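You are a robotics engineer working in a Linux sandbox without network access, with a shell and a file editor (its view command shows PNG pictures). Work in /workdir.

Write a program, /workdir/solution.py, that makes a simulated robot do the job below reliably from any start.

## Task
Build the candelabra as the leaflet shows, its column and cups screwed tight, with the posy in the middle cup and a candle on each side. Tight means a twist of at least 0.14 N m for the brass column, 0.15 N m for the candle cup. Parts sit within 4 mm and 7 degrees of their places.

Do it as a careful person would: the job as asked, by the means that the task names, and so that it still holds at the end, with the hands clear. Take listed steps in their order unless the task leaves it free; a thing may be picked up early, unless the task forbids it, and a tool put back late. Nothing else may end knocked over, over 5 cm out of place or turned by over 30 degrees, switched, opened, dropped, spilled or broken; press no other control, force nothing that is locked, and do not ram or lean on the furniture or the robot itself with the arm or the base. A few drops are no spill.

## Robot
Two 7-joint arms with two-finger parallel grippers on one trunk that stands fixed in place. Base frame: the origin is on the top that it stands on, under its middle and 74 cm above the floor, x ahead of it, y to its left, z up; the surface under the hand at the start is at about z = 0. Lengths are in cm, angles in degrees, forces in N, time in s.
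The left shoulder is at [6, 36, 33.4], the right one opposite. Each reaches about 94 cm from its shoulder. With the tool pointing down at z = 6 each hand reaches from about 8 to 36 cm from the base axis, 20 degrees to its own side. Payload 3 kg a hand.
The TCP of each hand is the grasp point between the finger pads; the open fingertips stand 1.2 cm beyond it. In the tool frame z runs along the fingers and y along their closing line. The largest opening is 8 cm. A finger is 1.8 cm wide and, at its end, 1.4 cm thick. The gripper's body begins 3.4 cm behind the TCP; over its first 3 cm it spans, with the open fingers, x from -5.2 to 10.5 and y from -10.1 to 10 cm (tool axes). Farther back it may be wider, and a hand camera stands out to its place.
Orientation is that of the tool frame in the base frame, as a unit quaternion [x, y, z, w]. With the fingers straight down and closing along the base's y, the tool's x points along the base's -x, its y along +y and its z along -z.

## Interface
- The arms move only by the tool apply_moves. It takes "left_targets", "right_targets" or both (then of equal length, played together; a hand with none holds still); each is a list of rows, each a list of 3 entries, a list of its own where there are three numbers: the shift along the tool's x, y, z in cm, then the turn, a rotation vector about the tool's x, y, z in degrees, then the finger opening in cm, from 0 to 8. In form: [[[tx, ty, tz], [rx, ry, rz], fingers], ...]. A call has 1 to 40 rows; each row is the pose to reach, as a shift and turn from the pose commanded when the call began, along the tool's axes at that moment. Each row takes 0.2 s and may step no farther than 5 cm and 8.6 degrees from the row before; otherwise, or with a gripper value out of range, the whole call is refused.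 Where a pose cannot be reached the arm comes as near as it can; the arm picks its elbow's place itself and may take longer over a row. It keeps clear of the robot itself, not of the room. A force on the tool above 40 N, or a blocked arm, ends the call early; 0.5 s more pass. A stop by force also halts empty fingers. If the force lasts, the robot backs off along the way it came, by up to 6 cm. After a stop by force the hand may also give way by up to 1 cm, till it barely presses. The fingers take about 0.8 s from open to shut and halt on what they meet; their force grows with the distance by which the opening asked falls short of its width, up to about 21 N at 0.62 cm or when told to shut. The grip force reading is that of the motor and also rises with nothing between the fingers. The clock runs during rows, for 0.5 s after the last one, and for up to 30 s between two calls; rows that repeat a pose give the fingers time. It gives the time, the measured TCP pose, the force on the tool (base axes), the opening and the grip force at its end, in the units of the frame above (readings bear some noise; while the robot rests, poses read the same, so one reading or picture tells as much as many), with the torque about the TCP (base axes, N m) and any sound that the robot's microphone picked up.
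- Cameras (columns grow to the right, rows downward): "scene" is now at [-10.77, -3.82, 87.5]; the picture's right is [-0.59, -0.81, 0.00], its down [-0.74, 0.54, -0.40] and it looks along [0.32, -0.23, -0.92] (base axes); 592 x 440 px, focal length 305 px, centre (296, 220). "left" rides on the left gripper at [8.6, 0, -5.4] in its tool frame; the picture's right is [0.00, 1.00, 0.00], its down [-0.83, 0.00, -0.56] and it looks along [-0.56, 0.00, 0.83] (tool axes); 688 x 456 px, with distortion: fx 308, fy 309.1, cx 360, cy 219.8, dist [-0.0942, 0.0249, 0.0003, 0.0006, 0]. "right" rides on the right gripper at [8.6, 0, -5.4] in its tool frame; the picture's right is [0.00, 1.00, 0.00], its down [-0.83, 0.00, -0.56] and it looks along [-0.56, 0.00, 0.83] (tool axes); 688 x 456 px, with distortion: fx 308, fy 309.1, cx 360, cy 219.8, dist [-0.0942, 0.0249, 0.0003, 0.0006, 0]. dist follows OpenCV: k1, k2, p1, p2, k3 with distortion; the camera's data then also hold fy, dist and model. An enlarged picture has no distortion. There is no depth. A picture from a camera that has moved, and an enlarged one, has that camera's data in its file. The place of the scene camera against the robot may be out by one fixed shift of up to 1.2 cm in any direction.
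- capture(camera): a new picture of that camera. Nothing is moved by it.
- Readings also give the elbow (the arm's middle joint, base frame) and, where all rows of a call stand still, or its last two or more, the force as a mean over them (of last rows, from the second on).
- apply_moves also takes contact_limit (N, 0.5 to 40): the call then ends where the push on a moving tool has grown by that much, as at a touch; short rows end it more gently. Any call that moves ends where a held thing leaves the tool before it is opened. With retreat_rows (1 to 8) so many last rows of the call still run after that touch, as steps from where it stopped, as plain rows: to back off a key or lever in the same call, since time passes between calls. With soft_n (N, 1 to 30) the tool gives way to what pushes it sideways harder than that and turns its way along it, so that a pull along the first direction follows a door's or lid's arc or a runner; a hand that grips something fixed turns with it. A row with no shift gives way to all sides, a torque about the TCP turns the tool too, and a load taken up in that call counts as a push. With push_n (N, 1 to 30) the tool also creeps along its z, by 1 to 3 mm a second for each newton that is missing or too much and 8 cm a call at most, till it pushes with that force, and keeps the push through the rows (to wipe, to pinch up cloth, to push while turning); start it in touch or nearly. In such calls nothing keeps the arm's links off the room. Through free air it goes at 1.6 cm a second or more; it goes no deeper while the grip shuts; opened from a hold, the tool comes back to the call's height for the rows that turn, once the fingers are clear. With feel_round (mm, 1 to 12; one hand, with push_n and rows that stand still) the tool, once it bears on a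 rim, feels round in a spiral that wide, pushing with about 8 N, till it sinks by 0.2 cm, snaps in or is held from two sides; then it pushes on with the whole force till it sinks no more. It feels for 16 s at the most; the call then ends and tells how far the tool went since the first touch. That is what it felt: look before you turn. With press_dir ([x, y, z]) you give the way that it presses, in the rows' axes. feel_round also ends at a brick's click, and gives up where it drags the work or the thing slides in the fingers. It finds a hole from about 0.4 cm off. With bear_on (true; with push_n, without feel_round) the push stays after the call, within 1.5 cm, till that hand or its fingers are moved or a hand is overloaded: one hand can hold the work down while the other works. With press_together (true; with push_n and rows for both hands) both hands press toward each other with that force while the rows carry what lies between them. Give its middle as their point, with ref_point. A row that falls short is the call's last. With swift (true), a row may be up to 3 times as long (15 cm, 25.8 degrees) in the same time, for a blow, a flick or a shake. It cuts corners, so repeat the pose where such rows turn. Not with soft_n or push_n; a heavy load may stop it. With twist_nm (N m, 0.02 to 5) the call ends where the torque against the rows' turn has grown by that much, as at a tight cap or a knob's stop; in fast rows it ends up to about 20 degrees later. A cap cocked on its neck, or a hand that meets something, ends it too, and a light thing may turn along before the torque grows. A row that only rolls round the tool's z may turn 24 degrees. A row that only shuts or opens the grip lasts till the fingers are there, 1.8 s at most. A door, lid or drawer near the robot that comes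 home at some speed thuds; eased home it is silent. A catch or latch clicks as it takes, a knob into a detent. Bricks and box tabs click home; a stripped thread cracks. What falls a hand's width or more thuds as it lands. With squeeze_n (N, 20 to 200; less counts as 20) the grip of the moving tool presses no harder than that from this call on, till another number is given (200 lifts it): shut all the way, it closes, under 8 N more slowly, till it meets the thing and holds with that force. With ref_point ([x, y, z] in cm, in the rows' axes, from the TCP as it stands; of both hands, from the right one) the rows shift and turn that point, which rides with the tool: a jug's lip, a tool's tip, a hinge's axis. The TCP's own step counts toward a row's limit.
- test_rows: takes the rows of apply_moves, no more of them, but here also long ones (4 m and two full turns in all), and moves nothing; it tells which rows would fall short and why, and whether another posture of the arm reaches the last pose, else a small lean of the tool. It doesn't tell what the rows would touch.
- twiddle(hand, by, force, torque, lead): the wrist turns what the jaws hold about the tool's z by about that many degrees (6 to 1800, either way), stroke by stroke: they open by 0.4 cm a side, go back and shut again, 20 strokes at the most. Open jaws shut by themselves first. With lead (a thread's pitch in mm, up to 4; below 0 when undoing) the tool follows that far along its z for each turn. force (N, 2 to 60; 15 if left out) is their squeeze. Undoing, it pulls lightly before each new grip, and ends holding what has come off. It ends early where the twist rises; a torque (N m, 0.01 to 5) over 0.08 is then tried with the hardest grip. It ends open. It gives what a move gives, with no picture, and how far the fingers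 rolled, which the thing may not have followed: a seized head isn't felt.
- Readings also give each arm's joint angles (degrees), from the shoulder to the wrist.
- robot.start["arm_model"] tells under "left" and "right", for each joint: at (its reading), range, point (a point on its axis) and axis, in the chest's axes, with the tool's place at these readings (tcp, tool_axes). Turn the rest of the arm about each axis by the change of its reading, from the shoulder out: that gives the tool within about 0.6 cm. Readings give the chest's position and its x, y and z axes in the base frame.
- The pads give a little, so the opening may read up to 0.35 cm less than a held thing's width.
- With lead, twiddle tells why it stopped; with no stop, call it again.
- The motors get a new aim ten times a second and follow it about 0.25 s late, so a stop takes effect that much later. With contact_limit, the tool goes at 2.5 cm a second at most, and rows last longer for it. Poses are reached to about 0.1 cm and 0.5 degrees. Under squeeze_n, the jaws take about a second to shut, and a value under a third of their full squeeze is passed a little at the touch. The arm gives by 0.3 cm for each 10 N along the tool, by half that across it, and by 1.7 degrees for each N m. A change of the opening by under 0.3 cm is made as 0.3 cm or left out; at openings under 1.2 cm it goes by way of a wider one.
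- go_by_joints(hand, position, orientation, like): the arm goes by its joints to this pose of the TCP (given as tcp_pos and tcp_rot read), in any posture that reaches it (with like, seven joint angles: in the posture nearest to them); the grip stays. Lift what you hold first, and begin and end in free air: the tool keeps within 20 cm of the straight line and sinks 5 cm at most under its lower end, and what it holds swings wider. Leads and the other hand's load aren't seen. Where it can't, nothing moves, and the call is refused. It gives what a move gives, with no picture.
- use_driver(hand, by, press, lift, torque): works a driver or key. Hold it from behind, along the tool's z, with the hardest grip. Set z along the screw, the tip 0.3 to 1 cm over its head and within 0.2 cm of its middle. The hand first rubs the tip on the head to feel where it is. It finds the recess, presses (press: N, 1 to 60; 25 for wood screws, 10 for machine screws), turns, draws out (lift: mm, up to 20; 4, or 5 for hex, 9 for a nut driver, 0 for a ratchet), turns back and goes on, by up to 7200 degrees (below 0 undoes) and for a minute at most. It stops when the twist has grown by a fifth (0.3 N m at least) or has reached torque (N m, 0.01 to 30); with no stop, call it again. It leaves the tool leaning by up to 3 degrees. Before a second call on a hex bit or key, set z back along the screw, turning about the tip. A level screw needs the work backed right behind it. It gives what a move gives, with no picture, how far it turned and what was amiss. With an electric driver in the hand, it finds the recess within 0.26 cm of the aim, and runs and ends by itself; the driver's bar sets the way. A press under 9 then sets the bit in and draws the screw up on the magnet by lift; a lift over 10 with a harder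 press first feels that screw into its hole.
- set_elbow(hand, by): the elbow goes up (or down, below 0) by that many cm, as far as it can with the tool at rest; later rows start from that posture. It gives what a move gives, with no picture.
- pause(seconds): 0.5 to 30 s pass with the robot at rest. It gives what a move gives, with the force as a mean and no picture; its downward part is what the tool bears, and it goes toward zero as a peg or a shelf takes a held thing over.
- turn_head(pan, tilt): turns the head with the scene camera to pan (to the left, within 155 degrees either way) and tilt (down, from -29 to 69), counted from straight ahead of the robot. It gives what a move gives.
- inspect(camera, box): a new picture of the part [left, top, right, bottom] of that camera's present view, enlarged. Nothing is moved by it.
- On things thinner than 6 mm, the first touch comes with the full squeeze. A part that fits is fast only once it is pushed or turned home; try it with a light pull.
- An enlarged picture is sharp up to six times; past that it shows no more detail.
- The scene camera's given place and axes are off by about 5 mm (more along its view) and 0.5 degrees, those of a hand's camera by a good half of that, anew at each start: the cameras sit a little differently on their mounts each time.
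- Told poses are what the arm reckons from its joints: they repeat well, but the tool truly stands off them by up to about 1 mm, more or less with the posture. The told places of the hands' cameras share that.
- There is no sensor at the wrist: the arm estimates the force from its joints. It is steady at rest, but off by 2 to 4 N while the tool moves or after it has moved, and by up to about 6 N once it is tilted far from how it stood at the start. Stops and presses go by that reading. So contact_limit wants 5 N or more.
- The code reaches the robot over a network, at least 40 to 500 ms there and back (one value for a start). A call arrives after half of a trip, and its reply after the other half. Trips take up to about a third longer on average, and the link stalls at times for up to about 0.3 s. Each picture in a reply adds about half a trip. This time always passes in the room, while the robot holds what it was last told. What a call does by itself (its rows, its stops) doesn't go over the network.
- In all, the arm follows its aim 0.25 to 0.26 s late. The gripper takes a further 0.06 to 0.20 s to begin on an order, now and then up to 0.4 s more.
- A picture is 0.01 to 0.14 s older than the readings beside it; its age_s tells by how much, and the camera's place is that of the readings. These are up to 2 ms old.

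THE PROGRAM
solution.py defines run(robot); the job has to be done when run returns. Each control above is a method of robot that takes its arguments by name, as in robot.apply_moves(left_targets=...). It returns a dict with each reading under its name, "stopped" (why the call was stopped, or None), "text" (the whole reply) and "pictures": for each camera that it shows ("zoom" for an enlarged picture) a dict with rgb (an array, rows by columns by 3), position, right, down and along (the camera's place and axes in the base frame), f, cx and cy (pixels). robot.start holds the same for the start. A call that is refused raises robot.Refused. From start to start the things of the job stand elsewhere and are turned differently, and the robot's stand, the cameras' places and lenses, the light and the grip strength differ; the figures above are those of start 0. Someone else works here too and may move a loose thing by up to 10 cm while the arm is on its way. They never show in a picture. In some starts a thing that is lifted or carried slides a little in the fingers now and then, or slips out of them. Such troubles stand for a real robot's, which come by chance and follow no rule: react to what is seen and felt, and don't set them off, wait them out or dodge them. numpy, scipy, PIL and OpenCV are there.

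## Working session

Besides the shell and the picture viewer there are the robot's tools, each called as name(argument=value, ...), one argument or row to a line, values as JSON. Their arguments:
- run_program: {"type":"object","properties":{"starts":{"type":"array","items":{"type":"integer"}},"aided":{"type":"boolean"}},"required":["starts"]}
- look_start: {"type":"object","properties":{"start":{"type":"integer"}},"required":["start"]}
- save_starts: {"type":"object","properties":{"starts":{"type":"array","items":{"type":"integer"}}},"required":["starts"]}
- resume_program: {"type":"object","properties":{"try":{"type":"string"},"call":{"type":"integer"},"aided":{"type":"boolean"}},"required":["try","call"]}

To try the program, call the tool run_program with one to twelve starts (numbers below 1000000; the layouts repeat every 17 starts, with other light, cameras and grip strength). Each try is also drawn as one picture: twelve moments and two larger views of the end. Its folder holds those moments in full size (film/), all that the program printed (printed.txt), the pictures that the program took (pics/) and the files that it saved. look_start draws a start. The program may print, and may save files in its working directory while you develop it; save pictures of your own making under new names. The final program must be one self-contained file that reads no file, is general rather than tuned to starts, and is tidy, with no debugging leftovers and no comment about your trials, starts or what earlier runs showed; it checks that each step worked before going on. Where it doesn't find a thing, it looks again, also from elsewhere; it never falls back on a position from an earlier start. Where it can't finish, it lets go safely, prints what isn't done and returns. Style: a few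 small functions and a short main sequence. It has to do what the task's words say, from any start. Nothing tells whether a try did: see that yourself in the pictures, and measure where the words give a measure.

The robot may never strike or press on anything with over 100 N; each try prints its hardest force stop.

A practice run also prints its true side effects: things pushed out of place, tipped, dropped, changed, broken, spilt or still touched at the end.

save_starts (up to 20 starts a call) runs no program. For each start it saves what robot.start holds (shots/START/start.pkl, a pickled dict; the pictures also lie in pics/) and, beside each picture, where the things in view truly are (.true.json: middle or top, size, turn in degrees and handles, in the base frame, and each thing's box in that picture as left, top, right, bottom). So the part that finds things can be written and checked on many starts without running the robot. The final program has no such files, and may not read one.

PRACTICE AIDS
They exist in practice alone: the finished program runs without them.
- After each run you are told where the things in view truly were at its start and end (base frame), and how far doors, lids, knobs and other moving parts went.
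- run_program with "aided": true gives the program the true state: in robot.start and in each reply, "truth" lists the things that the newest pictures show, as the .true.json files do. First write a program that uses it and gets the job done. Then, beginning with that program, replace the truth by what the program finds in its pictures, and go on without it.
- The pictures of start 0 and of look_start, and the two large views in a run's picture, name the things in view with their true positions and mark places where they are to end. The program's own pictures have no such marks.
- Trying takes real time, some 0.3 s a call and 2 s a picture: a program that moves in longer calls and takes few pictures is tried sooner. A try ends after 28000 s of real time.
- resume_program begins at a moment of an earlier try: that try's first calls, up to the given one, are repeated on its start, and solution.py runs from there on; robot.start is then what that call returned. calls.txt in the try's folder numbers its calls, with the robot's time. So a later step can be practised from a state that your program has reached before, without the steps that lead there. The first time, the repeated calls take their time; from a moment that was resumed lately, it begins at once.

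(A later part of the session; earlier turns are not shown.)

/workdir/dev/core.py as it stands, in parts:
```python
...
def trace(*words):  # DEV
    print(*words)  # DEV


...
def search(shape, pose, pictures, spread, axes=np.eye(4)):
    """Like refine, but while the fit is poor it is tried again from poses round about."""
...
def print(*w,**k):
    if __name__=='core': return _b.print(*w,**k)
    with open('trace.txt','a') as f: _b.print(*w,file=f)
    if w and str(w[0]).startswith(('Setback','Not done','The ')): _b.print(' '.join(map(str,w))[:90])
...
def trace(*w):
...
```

```bash
cd /workdir && cat > dev/lg <<'EOF'
#!/usr/bin/env python3
import sys,re
run=sys.argv[1]; w=int(sys.argv[2]) if len(sys.argv)>2 else 170
t0=float(sys.argv[3]) if len(sys.argv)>3 else 0; t1=float(sys.argv[4]) if len(sys.argv)>4 else 1e9
skip=sys.argv[5].split(',') if len(sys.argv)>5 else []
buf=[];t=0
for l in open(f'/workdir/runs/{run}/trace.txt'):
    l=l.rstrip(); m=re.match(r'\[ *(\d+)\]',l)
    if m: t=int(m.group(1))
    if not t0<=t<=t1: continue
    m=re.search(r'stroke (-?\d+) twist (\S+)',l)
    if m: buf.append(m.group(1)+'/'+m.group(2)); continue
    if any(re.search(r'\] +'+s,l) for s in skip): continue
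    if buf: print('    ',' '.join(buf)); buf=[]
    print(re.sub(' +',' ',l)[:w])
if buf: print('    ',' '.join(buf))
EOF
chmod +x dev/lg; dev/lg 035_start7 200 0 9999 gap,tip,load,look,lowered,sight,support,on; echo; dev/lg 035_start0 200 0 9999 gap,tip,load,look,lowered,sight,support,on
```

```text
[ 1] left mount [ 0.24 -0.18 -0.1 0.07 -0.19 0.02] 0.86
[ 5] right mount [-0.01 -0.51 0.09 0.08 0.03 0.51] 0.89
[ 72] survey 71.8 [('foot', 24.2, 0.4, 1.8, 0), ('branch', 31.0, 13.9, 3.6, 0), ('dish', 38.5, 30.4, 2.2, 0), ('dish', 32.0, 32.9, 2.2, 0), ('dish', 25.4, 35.5, 2.1, 0), ('column', 11.3, -2.3, 1.4, 92
[ 72] site [24.2 0.4] 150 stays 12
[ 72] MOVE column [11.3 -2.3 1.4] left lean -92 z5.9 -> ('station', array([ 40.2, -18.2, 2.3])) cost -2.5 cpu 97
[ 114] MOVE column [11.2 -2.2 1.4] left lean 101 z2.6 -> ('station', array([ 38.5, -17.6, 2.3])) cost -3.3 cpu 108
[ 148] MOVE column [ 38.5 -16.5 1.4] right lean -52 z5.9 -> ('station', array([ 38.8, -16.7, 6.5])) cost 10.3 cpu 115
[ 197] MOVE column [ 38.5 -16.5 3.5] right lean 0 z6.0 -> 0.0 cost 4.7 cpu 118
     90/-0.02 90/-0.05 90/-0.01 90/0.03 90/-0.03 90/-0.02 90/0.02 90/0.0 90/0.04 90/-0.05 90/0.01 90/0.01 90/0.0 89/-0.03 89/0.24 15/0.02 5/-0.06 14/0.42 14/0.38 14/0.35
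[ 382] MOVE branch [31. 13.9 3.6] right lean 0 z6.0 -> 0.0 cost 5.4 cpu 121
[ 428] MOVE dish [38.5 30.4 2.2] left lean 15 z1.0 -> 0.0 cost 5.0 cpu 126
[ 485] MOVE dish [32. 32.9 2.2] right lean 0 z1.0 -> -8.8 cost 5.8 cpu 132
[ 510] refused right [-62. 3. 36. 107. 40. 126. -69.] [-49. 25. 87. 135. 81. 123. -93.] [ -6. -38. -1. 135. -0. 92. -44.] go_by_joints was refused: it found no way there; nothing moved
[ 558] MOVE dish [25.4 35.5 2.1] right lean 35 z0.9 -> 8.8 cost 8.2 cpu 148
[ 615] MOVE cup [29.6 26.6 2.5] right lean 0 z2.5 -> -8.8 cost 4.9 cpu 164
     90/0.0 90/-0.01 90/0.01 90/0.02 90/-0.01 90/0.06 90/-0.04 90/-0.01 90/-0.01 90/-0.02 90/-0.02 90/0.1 90/-0.01 90/-0.01 90/0.03 33/0.06 14/0.33 14/0.18 16/-0.13 15/0.03 23/-0.07 14/0.21 14/0.37 14/0.25
[ 822] MOVE cup [36.2 24.1 2.5] right lean 0 z2.5 -> 8.8 cost 5.0 cpu 170
Setback: the dish is not where it was seen
[ 862] refused right [-45. 14. 87. 124. -25. 86. -52.] [-59. -13. 62. 109. -8. 104. -32.] [109. -38. 2. 135. 1. 92. -46.] go_by_joints was refused: it found no way there; nothing moved
[ 924] there dish 0.0 0.95
[ 924] there dish 8.8 0.89
[ 924] survey 923.6 [('cup', 3.9, 20.0, 1.7, 0), ('candle', 16.3, -11.5, 6.8, 0), ('candle', 23.2, -11.3, 6.8, 0), ('posy', 5.9, -13.3, 4.7, 0)]
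[ 924] MOVE cup [36.1 24.4 2.5] right lean 0 z2.5 -> 8.8 cost 8.1 cpu 184
     90/-0.01 90/-0.02 90/0.04 90/0.02 90/0.02 90/0.0 90/0.08 90/-0.01 90/-0.07 90/0.01 90/-0.02 90/-0.01 90/0.01 90/-0.02 90/-0.08 24/-0.15 14/0.35 14/0.45 14/0.28
[ 1119] MOVE cup [ 3.9 20. 1.7] right lean 42 z2.3 -> ('station', array([ 40.3, -18.3, 3. ])) cost 14.9 cpu 202
[ 1175] MOVE cup [ 40. -18. 1.7] left lean 0 z2.5 -> 0.0 cost 8.1 cpu 212
     90/0.02 90/-0.03 90/0.11 90/0.0 90/-0.01 90/-0.04 90/-0.05 90/0.01 90/-0.04 90/-0.03 90/-0.01 90/-0.06 90/0.0 90/-0.1 90/0.02 56/-0.23 14/0.12 3/-0.16 14/0.11 3/-0.13 14/0.19 14/0.22 14/0.14 14/0.11 3/-0.14 14/0.14 3/-0.21 14/0.19 14/0.25 14/0.18
[ 1439] MOVE posy [ 5.9 -13.3 4.7] right lean 62 z3.9 -> 0.0 cost 7.6 cpu 216
 >> apply_moves right hand out of reach, approached as far as the arm can: row 1 (row 1: the arm would meet the robot's body; short by 0.5 cm and 6.0 degrees)
 >> apply_moves right hand out of reach, approached as far as the arm can: row 2 (row 2: the arm would meet the robot's body; short by 0.6 cm and 1.0 degrees)
 >> apply_moves right hand out of reach, approached as far as the arm can: row 1 (row 1: the arm would meet the robot's body; short by 0.5 cm and 6.0 degrees)
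Setback: the posy could not be gripped
[ 1546] survey 1546.5 [('candle', 16.3, -11.7, 6.8, 0), ('posy', 5.9, -12.5, 4.7, 0)]
[ 1546] MOVE posy [ 5.9 -12.5 4.7] left lean 58 z3.7 -> ('station', array([ 37.7, -18. , 2.8])) cost 12.3 cpu 240
Setback: no clear way for the left arm
[ 1621] survey 1621.2 [('candle', 16.4, -11.7, 6.8, 0), ('posy', 6.0, -12.5, 4.7, 0)]
[ 1621] MOVE posy [ 6. -12.5 4.7] right lean 64 z3.8 -> ('station', array([ 37.8, -18. , 2.7])) cost 12.7 cpu 261
[ 1640] refused right [ -6. -20. 22. 140. -39. 125. -22.] [ 2. -9. 59. 168. -52. 127. -8.] [ 90. -38. -0. 135. 0. 92. -45.] go_by_joints was refused: it found no way there; nothing moved
[ 1644] refused right [ 20. -6. 39. 167. -53. 130. -6.] [ 16. 8. 72. 168. -54. 121. -9.] [ 90. -38. -0. 135. 0. 92. -45.] go_by_joints was refused: it found no way there; nothing moved
[ 1647] refused right [ 51. 2. 39. 169. -53. 116. -13.] [ 11. 21. 105. 169. -56. 112. -13.] [ 90. -38. -0. 135. 0. 92. -45.] go_by_joints was refused: it found no way there; nothing moved
Setback: the right arm was held up on its way: stopped in row 5 (right hand): the arm was blocked (arm near the robot's body); the commanded pose is now the measured one
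[ 1707] survey 1707.0 [('candle', 16.4, -11.5, 6.8, 0), ('posy', 5.9, -12.3, 4.7, 0)]
[ 1707] MOVE posy [ 5.9 -12.3 4.7] left lean 63 z3.7 -> ('station', array([ 37.7, -18. , 2.8])) cost 13.4 cpu 278
 >> apply_moves left hand out of reach, approached as far as the arm can: row 1 (row 1: the arm would meet the robot's body; short by 0.3 cm and 0.0 degrees)
Setback: the posy could not be gripped
Setback: no clear way for the left arm
The hands could not be cleared: no clear way for the left arm
Not done: a posy is not in place; a candle is not in place; a candle is not in place

[ 2] left mount [-0. -0.44 -0.26 0.08 -0.08 -0.16] 0.87
[ 7] right mount [-0. 0.06 0.4 -0.01 0.04 0.08] 0.84
[ 95] survey 95.3 [('foot', 24.1, -22.3, 1.7, 0), ('branch', 28.2, -38.0, 3.5, 0), ('dish', 17.7, 1.2, 2.1, 0), ('dish', 10.8, -0.2, 2.1, 0), ('dish', 24.6, 2.6, 2.1, 0), ('column', 12.4, -16.4, 1.4, 
[ 95] site [43. 3.] 75 12
[ 95] MOVE foot [ 24.1 -22.3 1.7] left lean 0 z3.2 -> 0.0 cost 5.1 cpu 73
[ 179] MOVE column [ 12.4 -16.4 1.4] left lean -90 z2.8 -> ('station', array([ 25. , -14.3, 2.1])) cost 1.3 cpu 85
[ 222] MOVE column [ 25. -15. 1.4] left lean 75 z5.9 -> ('station', array([ 25. , -23.8, 6.3])) cost 11.8 cpu 95
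[ 270] MOVE column [ 25. -24. 3.5] left lean 0 z6.0 -> 0.0 cost 4.5 cpu 98
     90/-0.01 90/0.01 90/0.01 90/-0.03 90/-0.04 90/-0.01 90/-0.01 90/0.01 90/0.0 90/0.02 90/0.01 90/0.0 90/0.02 90/0.03 86/-0.19 5/-0.09 15/0.05 8/-0.11 15/0.13 3/-0.22 14/0.2 14/0.16 1/0.01 15/0.18 9/0.05 14/0.33 15/0.26 14/0.28
[ 558] MOVE branch [ 28.2 -38. 3.5] left lean 0 z6.0 -> 0.0 cost 7.1 cpu 102
[ 586] refused right [ -4. -38. -0. 135. -0. 92. -45.] [-47. -38. -0. 135. -0. 92. -45.] [-64. 62. -16. 62. 16. 58. 5.] go_by_joints was refused: it found no way there; nothing moved
[ 590] refused right [-19. -42. -21. 135. -11. 94. -31.] [-90. -38. 0. 135. 0. 92. -45.] [-64. 62. -16. 62. 16. 58. 5.] go_by_joints was refused: it found no way there; nothing moved
[ 616] MOVE dish [24.6 2.6 2.1] left lean 15 z1.0 -> 0.0 cost 4.2 cpu 110
[ 666] MOVE dish [17.7 1.2 2.1] left lean 15 z1.0 -> -8.8 cost 4.2 cpu 117
[ 711] MOVE dish [10.8 -0.2 2.1] right lean 45 z0.9 -> 8.8 cost 6.5 cpu 121
[ 776] MOVE cup [26. -4.1 2.5] right lean 0 z2.5 -> -8.8 cost 4.5 cpu 129
     90/-0.02 90/-0.02 90/0.0 90/0.02 90/-0.02 90/0.02 90/0.0 90/0.02 90/-0.02 90/0.01 90/0.01 90/0.04 90/0.0 90/-0.01 90/0.12 11/-0.29 14/0.22 14/0.07 27/-0.14 14/0.26 14/0.25 14/0.27
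[ 1033] MOVE cup [12.1 -7. 2.5] left lean 0 z2.5 -> 8.8 cost 4.9 cpu 139
     90/-0.01 90/0.1 90/-0.04 90/-0.03 90/0.16 90/-0.08 90/-0.02 90/0.02 90/0.03 90/-0.04 90/0.01 90/0.07 90/-0.02 90/0.08 90/-0.03 30/-0.1 14/0.15 10/-0.12 14/0.33 14/0.36 14/0.07 15/0.2 15/0.12 15/0.15 10/-0.37 14/0.25 14/0.17 5/0.04 14/0.4 15/0.26 14/0.37
[ 1356] MOVE cup [ 33.9 -11.7 1.7] right lean 0 z2.5 -> 0.0 cost 8.9 cpu 151
[ 1399] refused right [ -16. -2. 65. 134. -4. 66. -119.] [ -45. 30. 102. 117. -31. 73. -143.] [ 90. -38. 0. 135. -0. 92. -45.] go_by_joints was refused: it found no way there; nothing moved
Setback: no clear way for the left arm
[ 1427] refused right [ -53. 12. 89. 103. -29. 94. -111.] [-61. -8. 73. 92. -28. 110. -80.] [ 90. -38. 0. 135. -0. 92. -45.] go_by_joints was refused: it found no way there; nothing moved
[ 1501] there dish 0.0 0.94
[ 1501] survey 1501.1 [('candle', 31.4, -46.0, 6.8, 0), ('candle', 25.2, -48.9, 6.8, 0), ('posy', 20.7, -58.0, 1.9, 78)]
[ 1501] MOVE cup [ 33.9 -11.4 1.7] right lean 0 z2.5 -> 0.0 cost 12.0 cpu 178
[ 1518] refused right [ -34. 5. 62. 117. -25. 90. -107.] [ -47. 26. 108. 104. -25. 85. -146.] [ 90. -38. -0. 135. 0. 92. -45.] go_by_joints was refused: it found no way there; nothing moved
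Setback: no clear way for the left arm
[ 1610] there dish 0.0 0.95
[ 1610] survey 1610.4 [('candle', 31.3, -45.7, 6.8, 0), ('candle', 25.1, -48.6, 6.8, 0), ('posy', 20.8, -58.1, 1.9, 78)]
[ 1610] MOVE cup [ 33.9 -11.4 1.7] right lean 0 z2.5 -> ('station', array([ 25. , -15. , 2.8])) cost 22.9 cpu 226
[ 1648] refused right [ 12. -11. 24. 170. -35. 27. -109.] [-22. 15. 50. 167. -73. 12. -80.] [ 90. -38. 0. 135. -0. 92. -45.] go_by_joints was refused: it found no way there; nothing moved
 >> apply_moves right hand out of reach, approached as far as the arm can: row 3 (row 3: the arm would meet the robot's body; short by 1.4 cm and 0.0 degrees)
[ 1660] MOVE cup [ 25. -15. 1.7] left lean 0 z2.5 -> 0.0 cost 8.1 cpu 231
[ 1719] refused right [-10. -50. 19. 154. -49. 45. -65.] [ 30. -57. 28. 164. -73. 20. -76.] [-11. 3. -32. 137. 2. 41. 105.] go_by_joints was refused: it found no way there; nothing moved
 >> apply_moves right hand out of reach, approached as far as the arm can: row 16 (row 16: the arm would meet the other arm; short by 0.4 cm and 1.0 degrees)
Setback: the right arm was held up on its way: out of reach
[ 1724] refused left [-11. 3. -32. 137. 2. 41. 105.] [-10. -6. -31. 132. -4. 53. 109.] [ 16. -58. 30. 163. -62. 21. -77.] go_by_joints was refused: it found no way there; nothing moved
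[ 1728] refused left [ 59. 23. -105. 131. 26. 58. 87.] [ 69. 2. -70. 132. 17. 69. 43.] [ 16. -58. 30. 163. -62. 21. -77.] go_by_joints was refused: it found no way there; nothing moved
[ 1807] there dish 0.0 0.95
[ 1807] survey 1807.4 [('candle', 25.1, -48.6, 6.8, 0), ('candle', 31.3, -45.8, 6.8, 0), ('posy', 20.9, -58.1, 1.9, 78)]
[ 1807] MOVE cup [ 25.1 -15.2 1.7] left lean 0 z2.5 -> 0.0 cost 11.1 cpu 245
     90/-0.02 90/-0.02 90/0.09 90/-0.01 90/0.0 90/0.03 90/-0.02 90/-0.01 90/0.0 90/-0.01 90/-0.01 90/0.02 90/0.02 90/-0.03 90/0.06 13/-0.15 14/0.22 14/0.42 14/0.37
[ 2040] MOVE posy [ 20.9 -58.1 1.9] right lean 62 z3.9 -> 0.0 cost 8.1 cpu 248
[ 2099] MOVE candle [ 31.3 -45.8 6.8] right lean 40 z9.6 -> -8.8 cost 4.7 cpu 253
[ 2149] MOVE candle [ 25.1 -48.6 6.8] right lean 40 z9.6 -> 8.8 cost 4.8 cpu 255
[ 2276] there posy 0.0 0.69
[ 2276] there candle -8.8 0.78
[ 2276] there candle 8.8 0.81
[ 2276] survey 2275.7 []
The candelabra is built.
```

```bash
cd /workdir && dev/lg 035_start3 200 0 9999 gap,tip,load,look,lowered,sight,support,on; echo; dev/lg 035_start9 260 0 400;  dev/lg 035_start12 100 | grep '^     '
```

```text
[ 1] left mount [-0.07 0.23 0.21 0.08 -0.08 0.08] 0.88
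[ 4] right mount [-0.11 -0.13 0.06 0.08 0.08 0.16] 0.87
[ 65] survey 64.7 [('foot', 15.9, -13.3, 1.7, 0), ('branch', 32.2, -5.1, 4.4, 0), ('dish', 32.1, 23.8, 2.2, 0), ('dish', 18.3, 26.6, 2.1, 0), ('dish', 25.2, 25.3, 2.1, 0), ('column', 17.0, 0.5, 1.4, 9
[ 65] site [22. -7.5] 0 12
[ 65] MOVE foot [ 15.9 -13.3 1.7] left lean 0 z3.2 -> 0.0 cost 4.7 cpu 74
[ 128] MOVE column [17. 0.5 1.4] right lean -65 z2.8 -> ('station', array([ 41.1, -42.4, 2.1])) cost 3.0 cpu 86
[ 161] MOVE column [17.1 0.5 1.4] right lean -90 z5.9 -> ('station', array([ 43.2, -40.3, 1.8])) cost 2.5 cpu 99
[ 200] MOVE column [ 41.5 -42. 1.4] right lean -52 z5.9 -> ('station', array([ 41.8, -41.7, 6.5])) cost 11.1 cpu 107
[ 234] MOVE column [ 41.5 -42. 3.5] right lean 0 z6.0 -> 0.0 cost 5.3 cpu 109
[ 263] refused right [ -62. 46. 112. 164. -56. 53. -125.] [ -54. 34. 100. 165. -60. 39. -123.] [ 90. -38. 0. 135. 0. 92. -45.] go_by_joints was refused: it found no way there; nothing moved
     90/0.03 90/0.06 90/0.05 90/-0.02 90/0.08 90/0.01 90/-0.03 90/0.0 90/0.01 90/-0.01 90/-0.02 90/0.1 90/0.02 90/0.0 82/0.01 15/0.05 10/0.01 15/0.11 7/-0.01 15/0.36 15/0.33 15/0.25
[ 430] MOVE branch [32.2 -5.1 4.4] left lean 0 z6.0 -> 0.0 cost 5.5 cpu 115
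[ 483] MOVE dish [32.1 23.8 2.2] left lean 15 z1.0 -> 0.0 cost 5.0 cpu 121
[ 540] MOVE dish [25.2 25.3 2.1] left lean 25 z0.9 -> -8.8 cost 6.7 cpu 126
[ 550] refused left [ 31. 21. -72. 153. 36. 63. -17.] [ 63. 36. -91. 165. 62. 63. -13.] [-93. -38. 2. 135. 1. 92. -47.] go_by_joints was refused: it found no way there; nothing moved
[ 582] MOVE dish [18.3 26.6 2.1] right lean -15 z1.0 -> 8.8 cost 6.3 cpu 133
[ 642] MOVE cup [30.5 17.2 2.5] left lean 0 z2.5 -> -8.8 cost 5.9 cpu 143
[ 666] refused left [ 96. 54. -131. 164. 43. 66. 79.] [ 71. 21. -92. 167. 59. 25. 72.] [-93. -38. 2. 135. 1. 92. -46.] go_by_joints was refused: it found no way there; nothing moved
[ 677] refused left [ 10. 14. -31. 164. 62. 8. 68.] [ 45. 12. -69. 167. 48. 12. 78.] [-93. -38. 2. 135. 1. 92. -46.] go_by_joints was refused: it found no way there; nothing moved
     90/-0.08 90/-0.02 90/-0.01 90/-0.02 90/0.02 90/0.0 90/0.0 90/0.01 90/-0.07 90/0.04 90/0.02 90/0.0 90/0.01 90/0.01 90/0.06 19/-0.4 14/0.23 15/0.18 14/0.3
[ 826] MOVE cup [20.9 9.9 1.7] left lean 0 z2.5 -> 8.8 cost 5.0 cpu 151
[ 826] refused left [ 38. 19. -119. 147. 27. 46. 61.] [ 66. 49. -112. 169. 60. 54. 34.] [-93. -38. 2. 135. 1. 92. -46.] go_by_joints was refused: it found no way there; nothing moved
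[ 832] refused left [ 76. 37. -124. 170. 48. 44. 42.] [ 47. 35. -86. 166. 75. 36. 25.] [-93. -38. 2. 135. 1. 92. -46.] go_by_joints was refused: it found no way there; nothing moved
     90/-0.26 90/-0.03 90/0.02 90/-0.03 90/-0.03 90/-0.02 90/0.01 90/-0.01 90/0.02 90/-0.02 90/-0.01 90/-0.02 90/0.07 90/-0.02 90/0.17 44/0.09 14/0.39 15/-0.01 25/0.11 15/0.15 3/-0.13 14/0.32 14/0.06 22/-0.45 14/0.23 14/0.27 14/0.44
[ 1032] MOVE cup [16.8 20.1 2.5] right lean -15 z2.3 -> ('station', array([28.1, 7.5, 2.8])) cost 12.1 cpu 190
[ 1102] MOVE cup [28. 7.5 1.7] left lean 0 z2.5 -> 0.0 cost 7.5 cpu 195
     90/-0.01 90/0.03 90/0.04 90/0.04 90/0.04 90/0.01 90/-0.02 90/0.0 90/-0.03 90/0.02 90/-0.08 91/0.08 90/0.01 90/-0.03 90/0.04 18/-0.24 14/0.21 14/0.21 14/0.29
[ 1298] MOVE posy [ 3.5 -19.9 1.9] right lean -54 z3.7 -> ('station', array([27.3, 7.5, 2.8])) cost 12.1 cpu 203
Setback: no clear way for the right arm
[ 1372] survey 1372.3 [('candle', 32.4, -29.6, 6.8, 0), ('candle', 38.4, -26.4, 6.8, 0), ('posy', 3.3, -19.8, 1.9, 78)]
[ 1372] MOVE posy [ 3.3 -19.8 1.9] right lean -54 z3.7 -> ('station', array([27.2, 7.5, 2.8])) cost 13.3 cpu 229
Setback: no clear way for the right arm
[ 1443] survey 1442.9 [('candle', 32.4, -29.5, 6.8, 0), ('candle', 38.4, -26.5, 6.8, 0), ('posy', 3.5, -19.7, 1.9, 78)]
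[ 1443] MOVE posy [ 3.5 -19.7 1.9] right lean -53 z3.7 -> ('station', array([ 28.8, -45. , 2.8])) cost 15.5 cpu 256
Setback: no clear way for the right arm
[ 1520] survey 1520.1 [('candle', 38.3, -26.5, 6.8, 0), ('candle', 32.5, -29.8, 6.8, 0), ('posy', 3.5, -19.8, 1.9, 78)]
[ 1520] MOVE posy [ 3.5 -19.8 1.9] right lean -53 z3.7 -> ('station', array([27.3, 7.5, 2.8])) cost 15.5 cpu 283
Setback: no clear way for the right arm
[ 1598] survey 1597.5 [('candle', 32.5, -29.7, 6.8, 0), ('candle', 38.3, -26.7, 6.8, 0), ('posy', 3.4, -19.9, 1.9, 78)]
[ 1598] MOVE posy [ 3.4 -19.9 1.9] right lean -54 z3.8 -> ('station', array([27.4, 7.5, 2.7])) cost 16.8 cpu 311
Setback: no clear way for the right arm
[ 1669] survey 1669.2 [('candle', 38.5, -26.6, 6.8, 0), ('candle', 32.5, -29.8, 6.8, 0), ('posy', 3.4, -19.8, 1.9, 78)]
[ 1669] MOVE posy [ 3.4 -19.8 1.9] right lean 56 z3.9 -> ('station', array([ 40.9, -42. , 2.7])) cost 18.6 cpu 336
Setback: no clear way for the right arm
Not done: a posy is not in place; a candle is not in place; a candle is not in place

[ 1] left mount [ 0.21 0.26 -0.27 0.1 -0.08 0.03] 0.79
[ 3] right mount [ 0.03 0.37 0.32 0.03 -0.01 0.07] 0.82
[ 66] survey 66.4 [('foot', 23.0, 10.0, 1.8, 0), ('branch', 36.0, 1.0, 4.4, 0), ('dish', 36.6, 30.2, 2.2, 0), ('dish', 29.6, 30.4, 2.1, 0), ('dish', 22.5, 30.7, 2.2, 0), ('column', 8.0, 0.1, 1.4, 92), ('cup', 15.5, 23.4, 1.5, 90), ('cup', 36.3, 23.6, 2.5, 0), 
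[ 66] site [26.5 1.5] 150 12
[ 66] MOVE foot [23. 10. 1.8] right lean 0 z3.2 -> 0.0 cost 4.8 cpu 72
[ 104] look foot [23.06 10.29 1.74] moved [ 0.01 0.33 -0.01] 0.0deg q 0.96 x 0.98 err [-0.04 0.09 0.04]
[ 109] gap 2.92 3.0
[ 117] load foot [26.47 1.5 5.62] moved [-0.03 0. -0.08] 0.0deg q 0.94 x 2.92 err [-0.03 0.1 0.12]
[ 121] lowered 0.05 [ 0.1 -0.5 -8.1] row 8 (right hand): touch
[ 124] sight foot [26.52 1.42 1.76] moved [ 0.02 -0.08 0.06] 0.1deg q 0.94 x 0.97 err [0.02 0.02 0.06]
[ 124] MOVE column [8. 0.1 1.4] left lean -54 z5.7 -> ('station', array([18.2, 12. , 6.4])) cost 11.5 cpu 81
[ 154] look column [8.02 0.3 1.43] moved [-0.02 0.17 0. ] 174.2deg q 0.91 x 0.87 err [ 0.02 -0. 0.03]
Setback: no way to bring a column to its place
[ 216] survey 215.5 [('branch', 36.0, 1.2, 4.4, 0), ('dish', 36.5, 30.3, 2.1, 0), ('dish', 29.6, 30.5, 2.2, 0), ('dish', 22.5, 30.7, 2.2, 0), ('column', 8.0, 0.2, 1.4, 92), ('cup', 15.5, 23.6, 1.5, 90), ('cup', 29.3, 23.9, 2.5, 0), ('cup', 36.3, 23.6, 2.5, 0),
[ 216] MOVE column [8. 0.2 1.4] left lean -54 z5.7 -> ('station', array([18.2, 12. , 6.4])) cost 11.9 cpu 113
[ 254] look column [8.11 0.33 1.43] moved [0.16 0.09 0. ] 173.7deg q 0.88 x 0.88 err [0.11 0.03 0.03]
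Setback: no way to bring a column to its place
[ 316] survey 315.7 [('branch', 36.0, 1.3, 4.4, 0), ('dish', 36.5, 30.4, 2.2, 0), ('dish', 29.5, 30.7, 2.2, 0), ('dish', 22.5, 30.9, 2.2, 0), ('column', 8.0, 0.4, 1.4, 92), ('cup', 15.6, 23.6, 1.5, 90), ('cup', 29.3, 24.1, 2.5, 0), ('cup', 36.3, 23.9, 2.5, 0),
[ 316] MOVE column [8. 0.4 1.4] left lean -53 z5.7 -> ('station', array([18.2, 12. , 6.4])) cost 11.4 cpu 148
[ 356] look column [7.97 0.36 1.41] moved [-0.02 -0.03 -0.01] 175.2deg q 0.92 x 0.88 err [-0.03 0.06 0.01]
Setback: no way to bring a column to its place
     90/-0.03 91/0.02 90/0.08 90/-0.01 90/0.0 90/0.01 90/0.01 90/-0.03 90/0.03 90/0.07 90/0.1 90/-0.01 90/0.01 12/0.08 15/-0.01 90/0.0 62/0.12 15/0.23 15/0.16 2/0.09 14/0.25 14/0.19 14/0.23
     90/0.01 90/0.07 90/0.08 90/-0.07 90/0.04 90/0.01 90/0.0 90/0.0 90/-0.09 90/0.02 90/-0.01 50/0.02 15/0.01 90/0.07 90/0.0 90/-0.09 20/-0.02 15/0.17 20/-0.16 14/0.26 14/0.21 14/0.31
     90/-0.02 90/-0.03 90/-0.01 90/-0.03 90/-0.01 90/0.01 90/-0.01 90/0.01 90/0.0 90/0.07 90/-0.02 90/-0.03 90/-0.02 90/0.02 90/0.29 15/0.33 15/-0.11 15/0.13 15/-0.28 14/0.3 15/0.14 3/0.0 15/0.36 15/0.3 15/0.17 15/0.05 3/-0.11 15/0.07 15/-0.12 15/0.22 15/0.38 15/0.07 14/0.11 9/-0.09 15/0.35 15/0.37 15/0.2
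     90/-0.07 90/-0.07 90/-0.02 90/-0.02 90/0.02 90/-0.01 90/-0.01 90/0.07 90/0.0 90/-0.01 90/-0.02 90/0.01 90/0.01 90/-0.01 90/0.16 90/0.19 14/0.37 14/0.39
```

```bash
cd /workdir && cat src/a_geom.py src/b_shapes.py src/c_arm.py src/e_move.py
```

```text
"""Build the candelabra: column, branch, drip dishes, cups, posy and candles. Lengths in cm."""
import functools
import itertools
import math
from dataclasses import dataclass, replace

import cv2
import numpy as np
from scipy import ndimage
from scipy.optimize import least_squares
from scipy.spatial import cKDTree
from scipy.spatial.transform import Rotation

UP = np.array([0.0, 0.0, 1.0])
RANDOM = np.random.default_rng(0)


def trace(*words):  # DEV
    print(*words)  # DEV


class Failed(Exception):
    """A step did not work."""


# ---------------------------------------------------------------- geometry

def norm(v):
    return np.linalg.norm(v, axis=-1)


def unit(v):
    return np.asarray(v, float) / np.maximum(norm(v), 1e-9)[..., None]


def shift(x=0.0, y=0.0, z=0.0):
    """Translation as a 4 x 4 matrix; arrays give an array of them."""
    T = np.tile(np.eye(4), np.shape(x + y + z) + (1, 1))
    T[..., 0, 3], T[..., 1, 3], T[..., 2, 3] = x, y, z
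    return T


def turn(axis, degrees):
    """Rotation about x, y or z as a 4 x 4 matrix; an array of angles gives an array of them."""
    a = np.radians(degrees)
    i, j = {'x': (1, 2), 'y': (2, 0), 'z': (0, 1)}[axis]
    T = np.tile(np.eye(4), np.shape(a) + (1, 1))
    T[..., i, i] = T[..., j, j] = np.cos(a)
    T[..., j, i], T[..., i, j] = np.sin(a), -np.sin(a)
    return T


def nudge(x):
    """The pose for a shift x[:3] and a rotation vector x[3:6] in degrees."""
    T = shift(*x[:3])
    T[:3, :3] = Rotation.from_rotvec(x[3:6], degrees=True).as_matrix()
    return T


def between(A, B):
    """The six numbers that nudge pose A into pose B."""
    D = np.linalg.inv(A) @ B
    return np.r_[D[:3, 3], Rotation.from_matrix(D[:3, :3]).as_rotvec(degrees=True)]


def carry(T, points):
    return points @ np.swapaxes(T[..., :3, :3], -1, -2) + T[..., None, :3, 3]


def angle(a, b):
    return math.degrees(math.acos(np.clip(unit(a) @ unit(b), -1, 1)))


def bearing(v):
    return math.degrees(math.atan2(v[1], v[0]))


def pointing(origin, z):
    """A pose at origin whose z axis is z, reached by the shortest turn."""
    axis = np.cross(UP, z) if angle(UP, z) < 179 else [1, 0, 0]
    return nudge(np.r_[origin, unit(axis) * angle(UP, z)])


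def tool_down(heading, lean=0.0):
    """Fingers down, camera toward the heading; a positive lean raises the camera side."""
    return turn('z', heading) @ turn('x', 180) @ turn('y', lean)


inv = np.linalg.inv


# ---------------------------------------------------------------- the parts' shapes (z up from the underside)

def circle(radius, z, n=40):
    a = np.arange(n) * 2 * np.pi / n
    return np.column_stack([radius * np.cos(a), radius * np.sin(a), np.full(n, z)])


def lathe(profile, x=0.0):
    """Convex pieces of a turned body, from (radius, z) pairs."""
    return [np.vstack([circle(*a), circle(*b)]) + (x, 0, 0) for a, b in zip(profile, profile[1:]) if a[1] != b[1]]


def tube(path, radius):
    """Convex pieces of a bent rod, from (x, z) pairs."""
    ends = np.insert(np.array(path, float), 1, 0, axis=1)
    return [carry(pointing(a, b - a), lathe([(radius, -0.08), (radius, norm(b - a) + 0.08)])[0])
            for a, b in zip(ends, ends[1:])]


def block(length, width, height):
    """The one convex piece of a block."""
    corners = np.array([(-1, -1), (1, -1), (1, 1), (-1, 1)]) * [length / 2, width / 2]
    loop = np.vstack([np.linspace(a, b, 48, endpoint=False) for a, b in zip(corners, np.roll(corners, -1, 0))])
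    return [np.vstack([np.insert(loop, 2, z, axis=1) for z in (0, height)])]


def thinned(points, cell):
    return points[np.unique(np.round(points / cell), axis=0, return_index=True)[1]]


def filled(pieces):
    """Points that fill convex pieces, those on the surface first."""
    loops = [a + (b - a) * t for piece in pieces for a, b in [np.split(piece, 2)]
             for t in np.linspace(0, 1, 2 + int(norm(b[0] - a[0]) / 0.4))]
    inner = [loop.mean(0) + (loop - loop.mean(0)) * t for loop in loops
             for t in np.arange(0, 1, 0.4 / norm(loop - loop.mean(0)).max())]
    return thinned(np.vstack(loops + inner), 0.35)


@dataclass(eq=False)
class Shape:
    name: str
    colour: str
    pieces: list  # convex point sets
    rings: list  # sharp circular edges: (x, radius, z, the way that their face looks along z)
    rests: list  # how it may be found: (tilt, height of what it rests on)
    lying: float = None  # its tilt when it is laid down
    round: bool = True
    blooms: list = ()  # pieces that only take up room

    def __post_init__(self):
        self.body, self.cloud = filled(self.pieces), filled([*self.pieces, *self.blooms])
        self.height = self.cloud[:, 2].max()

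    def rested(self, tilt, level=0.0):
        """Its pose at rest, with its middle over the origin."""
        pose = turn('x', tilt) @ shift(z=-self.height / 2)
        return shift(z=level - carry(pose, self.cloud)[:, 2].min()) @ pose


@dataclass(eq=False)
class Thing:
    shape: Shape
    pose: np.ndarray

    @property
    def cloud(self):
        return carry(self.pose, self.shape.cloud)

    @property
    def middle(self):
        return (self.pose @ shift(z=self.shape.height / 2))[:3, 3]

    @property
    def tilt(self):
        return angle(self.pose[:3, 2], UP)

    @property
    def pieces(self):
        return [carry(self.pose, piece) for piece in [*self.shape.pieces, *self.shape.blooms]]


ARM_X, SEAT_Z, PEG, BOSS_Z, CUP_FLOOR = 8.8, 6.1, 2.1, 2.6, 1.3
BEND = [(0.8, 4.1), (3.1, 4.45), (6.25, 2.9), (8.1, 3.1), (8.7, 3.7), (ARM_X, 5.1)]
SEAT = [(0.55, 5.1), (1.2, 5.87), (1.2, SEAT_Z), (0.3, SEAT_Z), (0.3, 6.93), (0.2, 7.05)]
HUB = [(0.6, 0), (0.8, 0.2), (0.8, PEG), (1.25, PEG), (1.25, 2.6), (0.9, 2.9), (0.9, 5.5)] + SEAT[1:]
STUDS = (0.0, -ARM_X, ARM_X)

BOSS = Shape('boss', 'brass', lathe([(1.5, 2.0), (1.5, BOSS_Z), (0.4, BOSS_Z), (0.4, 3.3), (0.3, 3.4)]),
             [(0, 1.5, BOSS_Z, 1), (0, 0.3, 3.4, 1)], [])
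FOOT = Shape('foot', 'brass', lathe([(5.6, 0), (5.6, 0.72), (5.52, 0.82), (1.5, 2.0)]) + BOSS.pieces,
             [(0, 5.56, 0.8, 1)] + BOSS.rings, [(0, 0)])
COLUMN = Shape('column', 'brass', lathe([(1.5, 0), (1.5, 0.5), (1.05, 1.0), (0.95, 1.4), (1.2, 2.8), (0.95, 4.2),
                                         (1.3, 4.8), (1.3, 7.0)]),
               [(0, 1.3, 7.0, 1), (0, 0.95, 7.0, 1), (0, 1.5, 0, -1)], [(92, 0), (0, 0), (180, 0), (92, 0.8)], 92)
BRANCH = Shape('branch', 'brass', lathe(HUB) + lathe(SEAT, -ARM_X) + lathe(SEAT, ARM_X) + tube(BEND, 0.42)
               + tube([(-x, z) for x, z in BEND], 0.42),
               [(x, r, z, 1) for x in STUDS for r, z in ((1.2, SEAT_Z), (0.2, 7.05))],
               [(0, 0), (0, 0.9), (92, 0)], 92, round=False)
DISH = Shape('dish', 'brass', lathe([(1.2, 0), (2.6, 0.45), (2.6, 1.1)]),
             [(0, 2.6, 1.1, 1), (0, 2.44, 1.1, 1), (0, 0.36, 0.25, 1), (0, 1.2, 0, -1), (0, 0.36, 0, -1)],
             [(0, 1.6), (0, 0), (0, 0.8), (0, 3), (180, 0), (180, 0.8)], 80)
CUP = Shape('cup', 'brass', lathe([(1.1, 0), (1.1, 0.5), (1.45, 1.1), (1.45, 3.4)]),
            [(0, 1.45, 3.4, 1), (0, 1.2, 3.4, 1), (0, 1.1, 0, -1)], [(0, 0), (0, 0.8), (90, 0), (90, 0.8), (180, 0)], 90)
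CANDLE = Shape('candle', 'wax', lathe([(0.9, 0), (1.05, 0.2), (1.05, 10.6), (0.3, 12.0)]), [],
               [(0, 0.8), (0, 0), (90, 0), (90, 0.8)], 90)
POSY = Shape('posy', 'flower', lathe([(0.85, 0), (1.05, 0.25), (1.05, 5.0)]), [], [(78, 0), (0, 0), (0, 0.8)], 78,
             blooms=lathe([(1.0, 5.0), (1.4, 6.0), (2.3, 6.3), (2.45, 7.6), (1.0, 9.4)]))
SEAT_TOP = Shape('seat', 'brass', lathe(SEAT), [(0, 1.2, SEAT_Z, 1), (0, 0.2, 7.05, 1)], [])
STUD = Shape('stud', 'brass', lathe([(0.3, 0.3), (0.3, 0.83), (0.2, 0.95)]), [(0, 0.2, 0.95, 1)], [])  # over a dish
STANDS = [Shape(name, 'wood', block(*size), [], [(0, 0)], round=False) for name, size in (
    ('board', (12.4, 19.6, 0.8)), ('candle block', (6, 19, 3)), ('branch holder', (12, 5.6, 3)))]
KIT = [FOOT, BRANCH, DISH, DISH, DISH, COLUMN, CUP, CUP, CUP, CANDLE, CANDLE, POSY]


# ---------------------------------------------------------------- the arms' model

def hand_balls(gap):
    """Balls (x, y, z, radius) in the tool frame that fill the gripper."""
    fingers = [(x, s * (gap / 2 + y), z, r) for s in (-1, 1) for x, y, z, r in (
        (-0.3, 0.7, 0.4, 0.7), (0.3, 0.7, 0.4, 0.7), (-0.3, 0.7, -0.4, 0.7), (0.3, 0.7, -0.4, 0.7),
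        (0, 1.5, -1.6, 1.0), (0, 1.8, -2.9, 1.2))]
    fingers += [(x, s * (gap / 2 + y), 0.9, 0.15) for s in (-1, 1) for x in (-0.75, 0.75) for y in (0.15, 1.1)]
    palm = [(0, y, -5.7, 2.3) for y in np.linspace(-8.2, 8.2, 9)]
    back = [(0, y, -8.3, 2.7) for y in np.linspace(-7.6, 7.6, 5)]
    fittings = [(8.9, y, -6.6, 2.2) for y in (-0.7, 0.7)] + [(5.5, 0, -8.2, 1.5)]
    fittings += [(-4.1, y, z, 1.6) for y in (-1, 1) for z in (-5.4, -7.7)]
    wrist = [(0, 0, z, 5.0) for z in (-14.5, -19.5, -24.5)]
    return np.array(fingers + palm + back + fittings + wrist, float)


class Chain:
    """Forward and closed-form inverse kinematics of one arm, with the sizes that the robot tells."""

    RADII = np.array([6.5, 6.5, 6.0, 6.0, 5.8, 5.2, 4.2, 4.2, 5.0, 5.2])

    def __init__(self, start, name):
        model = start['arm_model'][name]
        p = np.array(model['point'])
        self.shoulder = p[1] @ np.array(start['chest axes']) + start['chest position']
        self.sign = np.array([np.sign(model['axis'][0][2]), 1] * 4)[:7]
        self.low, self.high = np.sort(np.array(model['range']) * self.sign[:, None], axis=1).T
        crank = norm(p[3] - p[2])
        self.upper = np.array([crank, 0, norm(p[2] - p[1])])
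        self.fore = np.array([-crank, 0, math.sqrt(norm(p[4] - p[3]) ** 2 - crank ** 2)])
        x, y, z = (model['tcp'] - p[5]) @ np.array(model['tool_axes']).T
        self.tip = shift(-math.hypot(x, y), 0, z)

    def frames(self, q):
        """Poses of the upper arm, the forearm (at the wrist) and the tool."""
        q = np.moveaxis(q, -1, 0)
        upper = shift(*self.shoulder) @ turn('z', q[0]) @ turn('y', q[1]) @ turn('z', q[2])
        fore = upper @ shift(*self.upper) @ turn('y', q[3]) @ shift(*self.fore) @ turn('z', q[4])
        return upper, fore, fore @ turn('y', q[5]) @ self.tip @ turn('z', q[6])

    def balls(self, q):
        """Middles of the balls (RADII) that fill the links from the upper arm to the wrist."""
        upper, fore, _ = self.frames(q)
        a = np.array([(0, 0, 14), (0, 0, 24), self.upper + (0, 5, 0), self.upper - (0, 5, 0)])
        b = np.array([(0, 0, -32), (0, 0, -24), (0, 5, -16), (0, 8, -8), (0, 7.5, 0), (0, 0, 0)])
        return np.concatenate([carry(upper, a), carry(fore, b)], axis=-2)

    def solve(self, poses, step=5.0):
        """All postures for the poses, over a sweep of the last joint: (index of the pose, joints)."""
        sweep = np.arange(self.low[6] + 4, self.high[6] - 3, step)
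        index, q7 = np.repeat(np.arange(len(poses)), len(sweep)), np.tile(sweep, len(poses))
        wrist = poses[index] @ turn('z', -q7) @ inv(self.tip)
        reach, y6 = wrist[:, :3, 3] - self.shoulder, wrist[:, :3, 1]
        a, b, u = norm(self.upper), norm(self.fore), unit(reach)
        bend = (norm(reach) ** 2 - a * a - b * b) / (2 * a * b)
        q4 = np.degrees(np.arccos(bend.clip(-1, 1))) + bearing(self.upper[[2, 0]]) - bearing(self.fore[[2, 0]])
        v = self.upper + turn('y', q4)[:, :3, :3] @ self.fore
        droop = np.degrees(np.arctan2(v[:, 0], v[:, 2]))
        along = (u * y6).sum(1)
        side = y6 - along[:, None] * u
        c = -along / np.tan(np.radians(q4 - droop)) / np.maximum(norm(side), 1e-9)
        k = np.flatnonzero((abs(bend) < 1) & (abs(c) < 1))
        k, way = np.tile(k, 2), np.repeat([1, -1], len(k))
        e = c[k, None] * unit(side[k]) + (way * np.sqrt(1 - c[k] ** 2))[:, None] * np.cross(u[k], unit(side[k]))
        R = np.stack([e, np.cross(u[k], e), u[k]], -1) @ turn('y', -droop[k])[:, :3, :3]
        W = np.swapaxes(R @ turn('y', q4[k])[:, :3, :3], 1, 2) @ wrist[k, :3, :3]
        q = np.degrees([np.arctan2(R[:, 1, 2], R[:, 0, 2]), np.arccos(R[:, 2, 2].clip(-1, 1)),
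                        np.arctan2(R[:, 2, 1], -R[:, 2, 0]), np.radians(q4[k]), np.arctan2(-W[:, 0, 1], W[:, 1, 1]),
                        np.arctan2(-W[:, 2, 0], W[:, 2, 2]), np.radians(q7[k])]).T
        flipped = q * [1, -1, 1, 1, 1, 1, 1] - np.sign(q) * [180, 0, 180, 0, 0, 0, 0]
        q, index = np.vstack([q, flipped]), np.tile(index[k], 2)
        good = self.slack(q).min(1) > 1.5
        return index[good], q[good]

    def slack(self, q):
        return np.minimum(q - self.low, self.high - q)

    def follow(self, q, poses):
        """The joints that reach the poses from postures q by the least motion, and how far they miss."""
        for _ in range(7):
            tools = self.frames(q[:, None] + np.vstack([np.zeros(7), 0.1 * np.eye(7)]))[2]
            rows = (tools[..., :3, :] * [20, 20, 20, 1]).reshape(len(q), 8, 12)
            miss = (poses[:, :3] * [20, 20, 20, 1]).reshape(-1, 12) - rows[:, 0]
            J = (rows[:, 1:] - rows[:, :1]) / 0.1
            damping = 1e-4 + 0.3 * np.exp(-self.slack(q) / 1.5)
            normal = J @ np.swapaxes(J, 1, 2) + damping[..., None] * np.eye(7)
            q = q + np.linalg.solve(normal, J @ miss[..., None])[..., 0].clip(-15, 15)
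            q = q.clip(self.low + 0.5, self.high - 0.5)
        return q, norm(miss)


# ---------------------------------------------------------------- the robot

class Rig:
    """The robot with its latest readings."""

    def __init__(self, robot):
        self.robot, self.now = robot, dict(robot.start)
        self.arms = [Arm(self, 'left'), Arm(self, 'right')]

    def call(self, control, **arguments):
        try:
            reply = getattr(self.robot, control)(**arguments)
        except self.robot.Refused as refusal:
            raise Failed(f'{control} was refused: {refusal}')
        self.now.update(reply)
        log_call(control, arguments, reply)  # DEV
        return reply


class Arm:
    """One arm: its readings, its camera and its simple moves. Poses are 4 x 4, in the base frame."""

    def __init__(self, rig, name):
        self.rig, self.name, self.chain = rig, name, Chain(rig.robot.start, name)
        self.side = np.sign(self.chain.shoulder[1])
        self.aim, self.opening, self.strayed = self.measured, 8.0, False
        self.load = None  # the Thing in the fingers, posed in the tool frame
        self.lens, self.mount, self.cast = rig.robot.start['pictures'][name], MOUNT, (0.0, 0.0)

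    @property
    def other(self):
        return next(arm for arm in self.rig.arms if arm is not self)

    def reading(self, what):
        return np.array(self.rig.now[f'{self.name}_{what}'], float)

    @property
    def measured(self):
        turned = Rotation.from_quat(self.reading('tcp_rot')).as_rotvec(degrees=True)
        return nudge(np.r_[self.reading('tcp_pos'), turned])

    @property
    def pose(self):
        """The aim where the tool has reached it, as that is free of the readings' noise."""
        lag = between(self.aim, self.measured)
        return self.aim if norm(lag[:3]) < 0.15 and norm(lag[3:]) < 0.5 else self.measured

    @property
    def joints(self):
        return self.reading('joint angles') * self.chain.sign

    @property
    def gap(self):
        return float(self.reading('finger_gap'))

    def rows(self, steps):
        return {f'{self.name}_targets': [[list(map(float, x[:3])), list(map(float, x[3:])), self.opening] for x in steps]}

    def play(self, steps, **options):
        """Play rows given as six-number nudges from the present aim; gives the reason of a stop, or None."""
        stop = self.rig.call('apply_moves', **self.rows(steps), **options)['stopped']
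        lag = between(self.measured, self.aim @ nudge(steps[-1]))
        astray = bool(stop) or 'push_n' in options or norm(lag[:3]) > 1.0 or norm(lag[3:]) > 4
        freed = self.strayed and norm(steps[-1][:3]) > 1.5
        self.aim = self.measured if astray or freed else self.aim @ nudge(steps[-1])
        self.strayed = astray or self.strayed and not freed
        return stop

    def steps_to(self, pose, pace=3.0):
        x = between(self.aim, pose)
        count = min(40, 1 + int(max(norm(x[:3]) / pace, norm(x[3:]) / 8.0)))
        return [x * (i + 1) / count for i in range(count)]

    def line(self, pose, pace=3.0, **options):
        """Go straight to the pose, at pace cm a row."""
        return self.play(self.steps_to(pose, pace), **options)

    def through(self, poses, **options):
        """Go through a dense row of poses."""
        steps = np.array([between(self.aim, pose) for pose in poses])
        moves = np.diff(steps, axis=0, prepend=0)
        stride = max(1, int(1 / max(norm(moves[:, :3]).max() / 3, norm(moves[:, 3:]).max() / 7, 0.05)))
        return self.play(steps[::-stride][::-1], **options)

    def grip(self, opening, **options):
        self.opening = min(float(opening), 8.0)
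        return self.play([np.zeros(6)], **options)

    def swing(self, q):
        """Go by the joints to the posture q."""
        pose = self.chain.frames(q)[2]
        stop = self.rig.call('go_by_joints', hand=self.name, position=pose[:3, 3].tolist(),
                             orientation=Rotation.from_matrix(pose[:3, :3]).as_quat().tolist(),
                             like=(q * self.chain.sign).tolist())['stopped']
        self.aim, self.strayed = self.measured if stop else pose, bool(stop)
        return stop

    def view(self, data, pose, load):
        """The camera's picture with the tool at the pose; the fingers and the load cover their parts of it."""
        picture = Picture(data, pose @ self.mount, self.cast)
        if load:
            picture.covered = cv2.dilate(picture.paint([carry(pose, piece) for piece in load.pieces]), np.ones((15, 15)))
        picture.paint([carry(pose, piece) for piece in finger_pieces(self.gap)], picture.covered)
        return picture

    def picture(self, points=None, past_load=True):
        """A picture of the hand camera, enlarged round the points if there are any."""
        if points is None:
            data = self.rig.call('capture', camera=self.name)['pictures'][self.name]
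        else:
            box = frame_for(Picture(self.lens, self.pose @ self.mount), points)
            data = self.rig.call('inspect', camera=self.name, box=box)['pictures']['zoom']
        return self.view(data, self.pose, past_load and self.load)

    def calibrate(self):
        """Find the camera's true mount and its colour cast from the open, grey fingers."""
        pads = [carry(self.pose, piece) for piece in finger_pieces(self.gap)[::2]]
        pictures = [self.picture()] + [self.picture(np.vstack([pad + 0.5, pad - 0.5])) for pad in pads]
        for picture in pictures:
            picture.covered[:] = 0
        self.mount, quality = true_mount(pictures, self.gap)
        trace(self.name, 'mount', between(MOUNT, self.mount).round(2), round(quality, 2))
        grey = np.vstack([np.linspace((0.9, s * 5.25, -0.8), (0.9, s * 5.9, -3), 20) for s in (-1, 1)])
        self.cast = [np.median(lookup(tint, pictures[0].project(grey))) for tint in (pictures[0].red, pictures[0].yellow)]


def frame_for(view, points):
    """The box, of the picture's own proportions, that holds the points with a margin."""
    u = view.project(np.asarray(points, float)).clip(0, view.size)
    share = np.clip((1.12 * np.ptp(u, axis=0) / view.size).max(), 1 / 6, 1)
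    size = np.round(share * view.size)
    corner = np.round((u.min(0) + u.max(0) - size) / 2).clip(0, view.size - size)
    return [int(v) for v in np.r_[corner, corner + size]]
```

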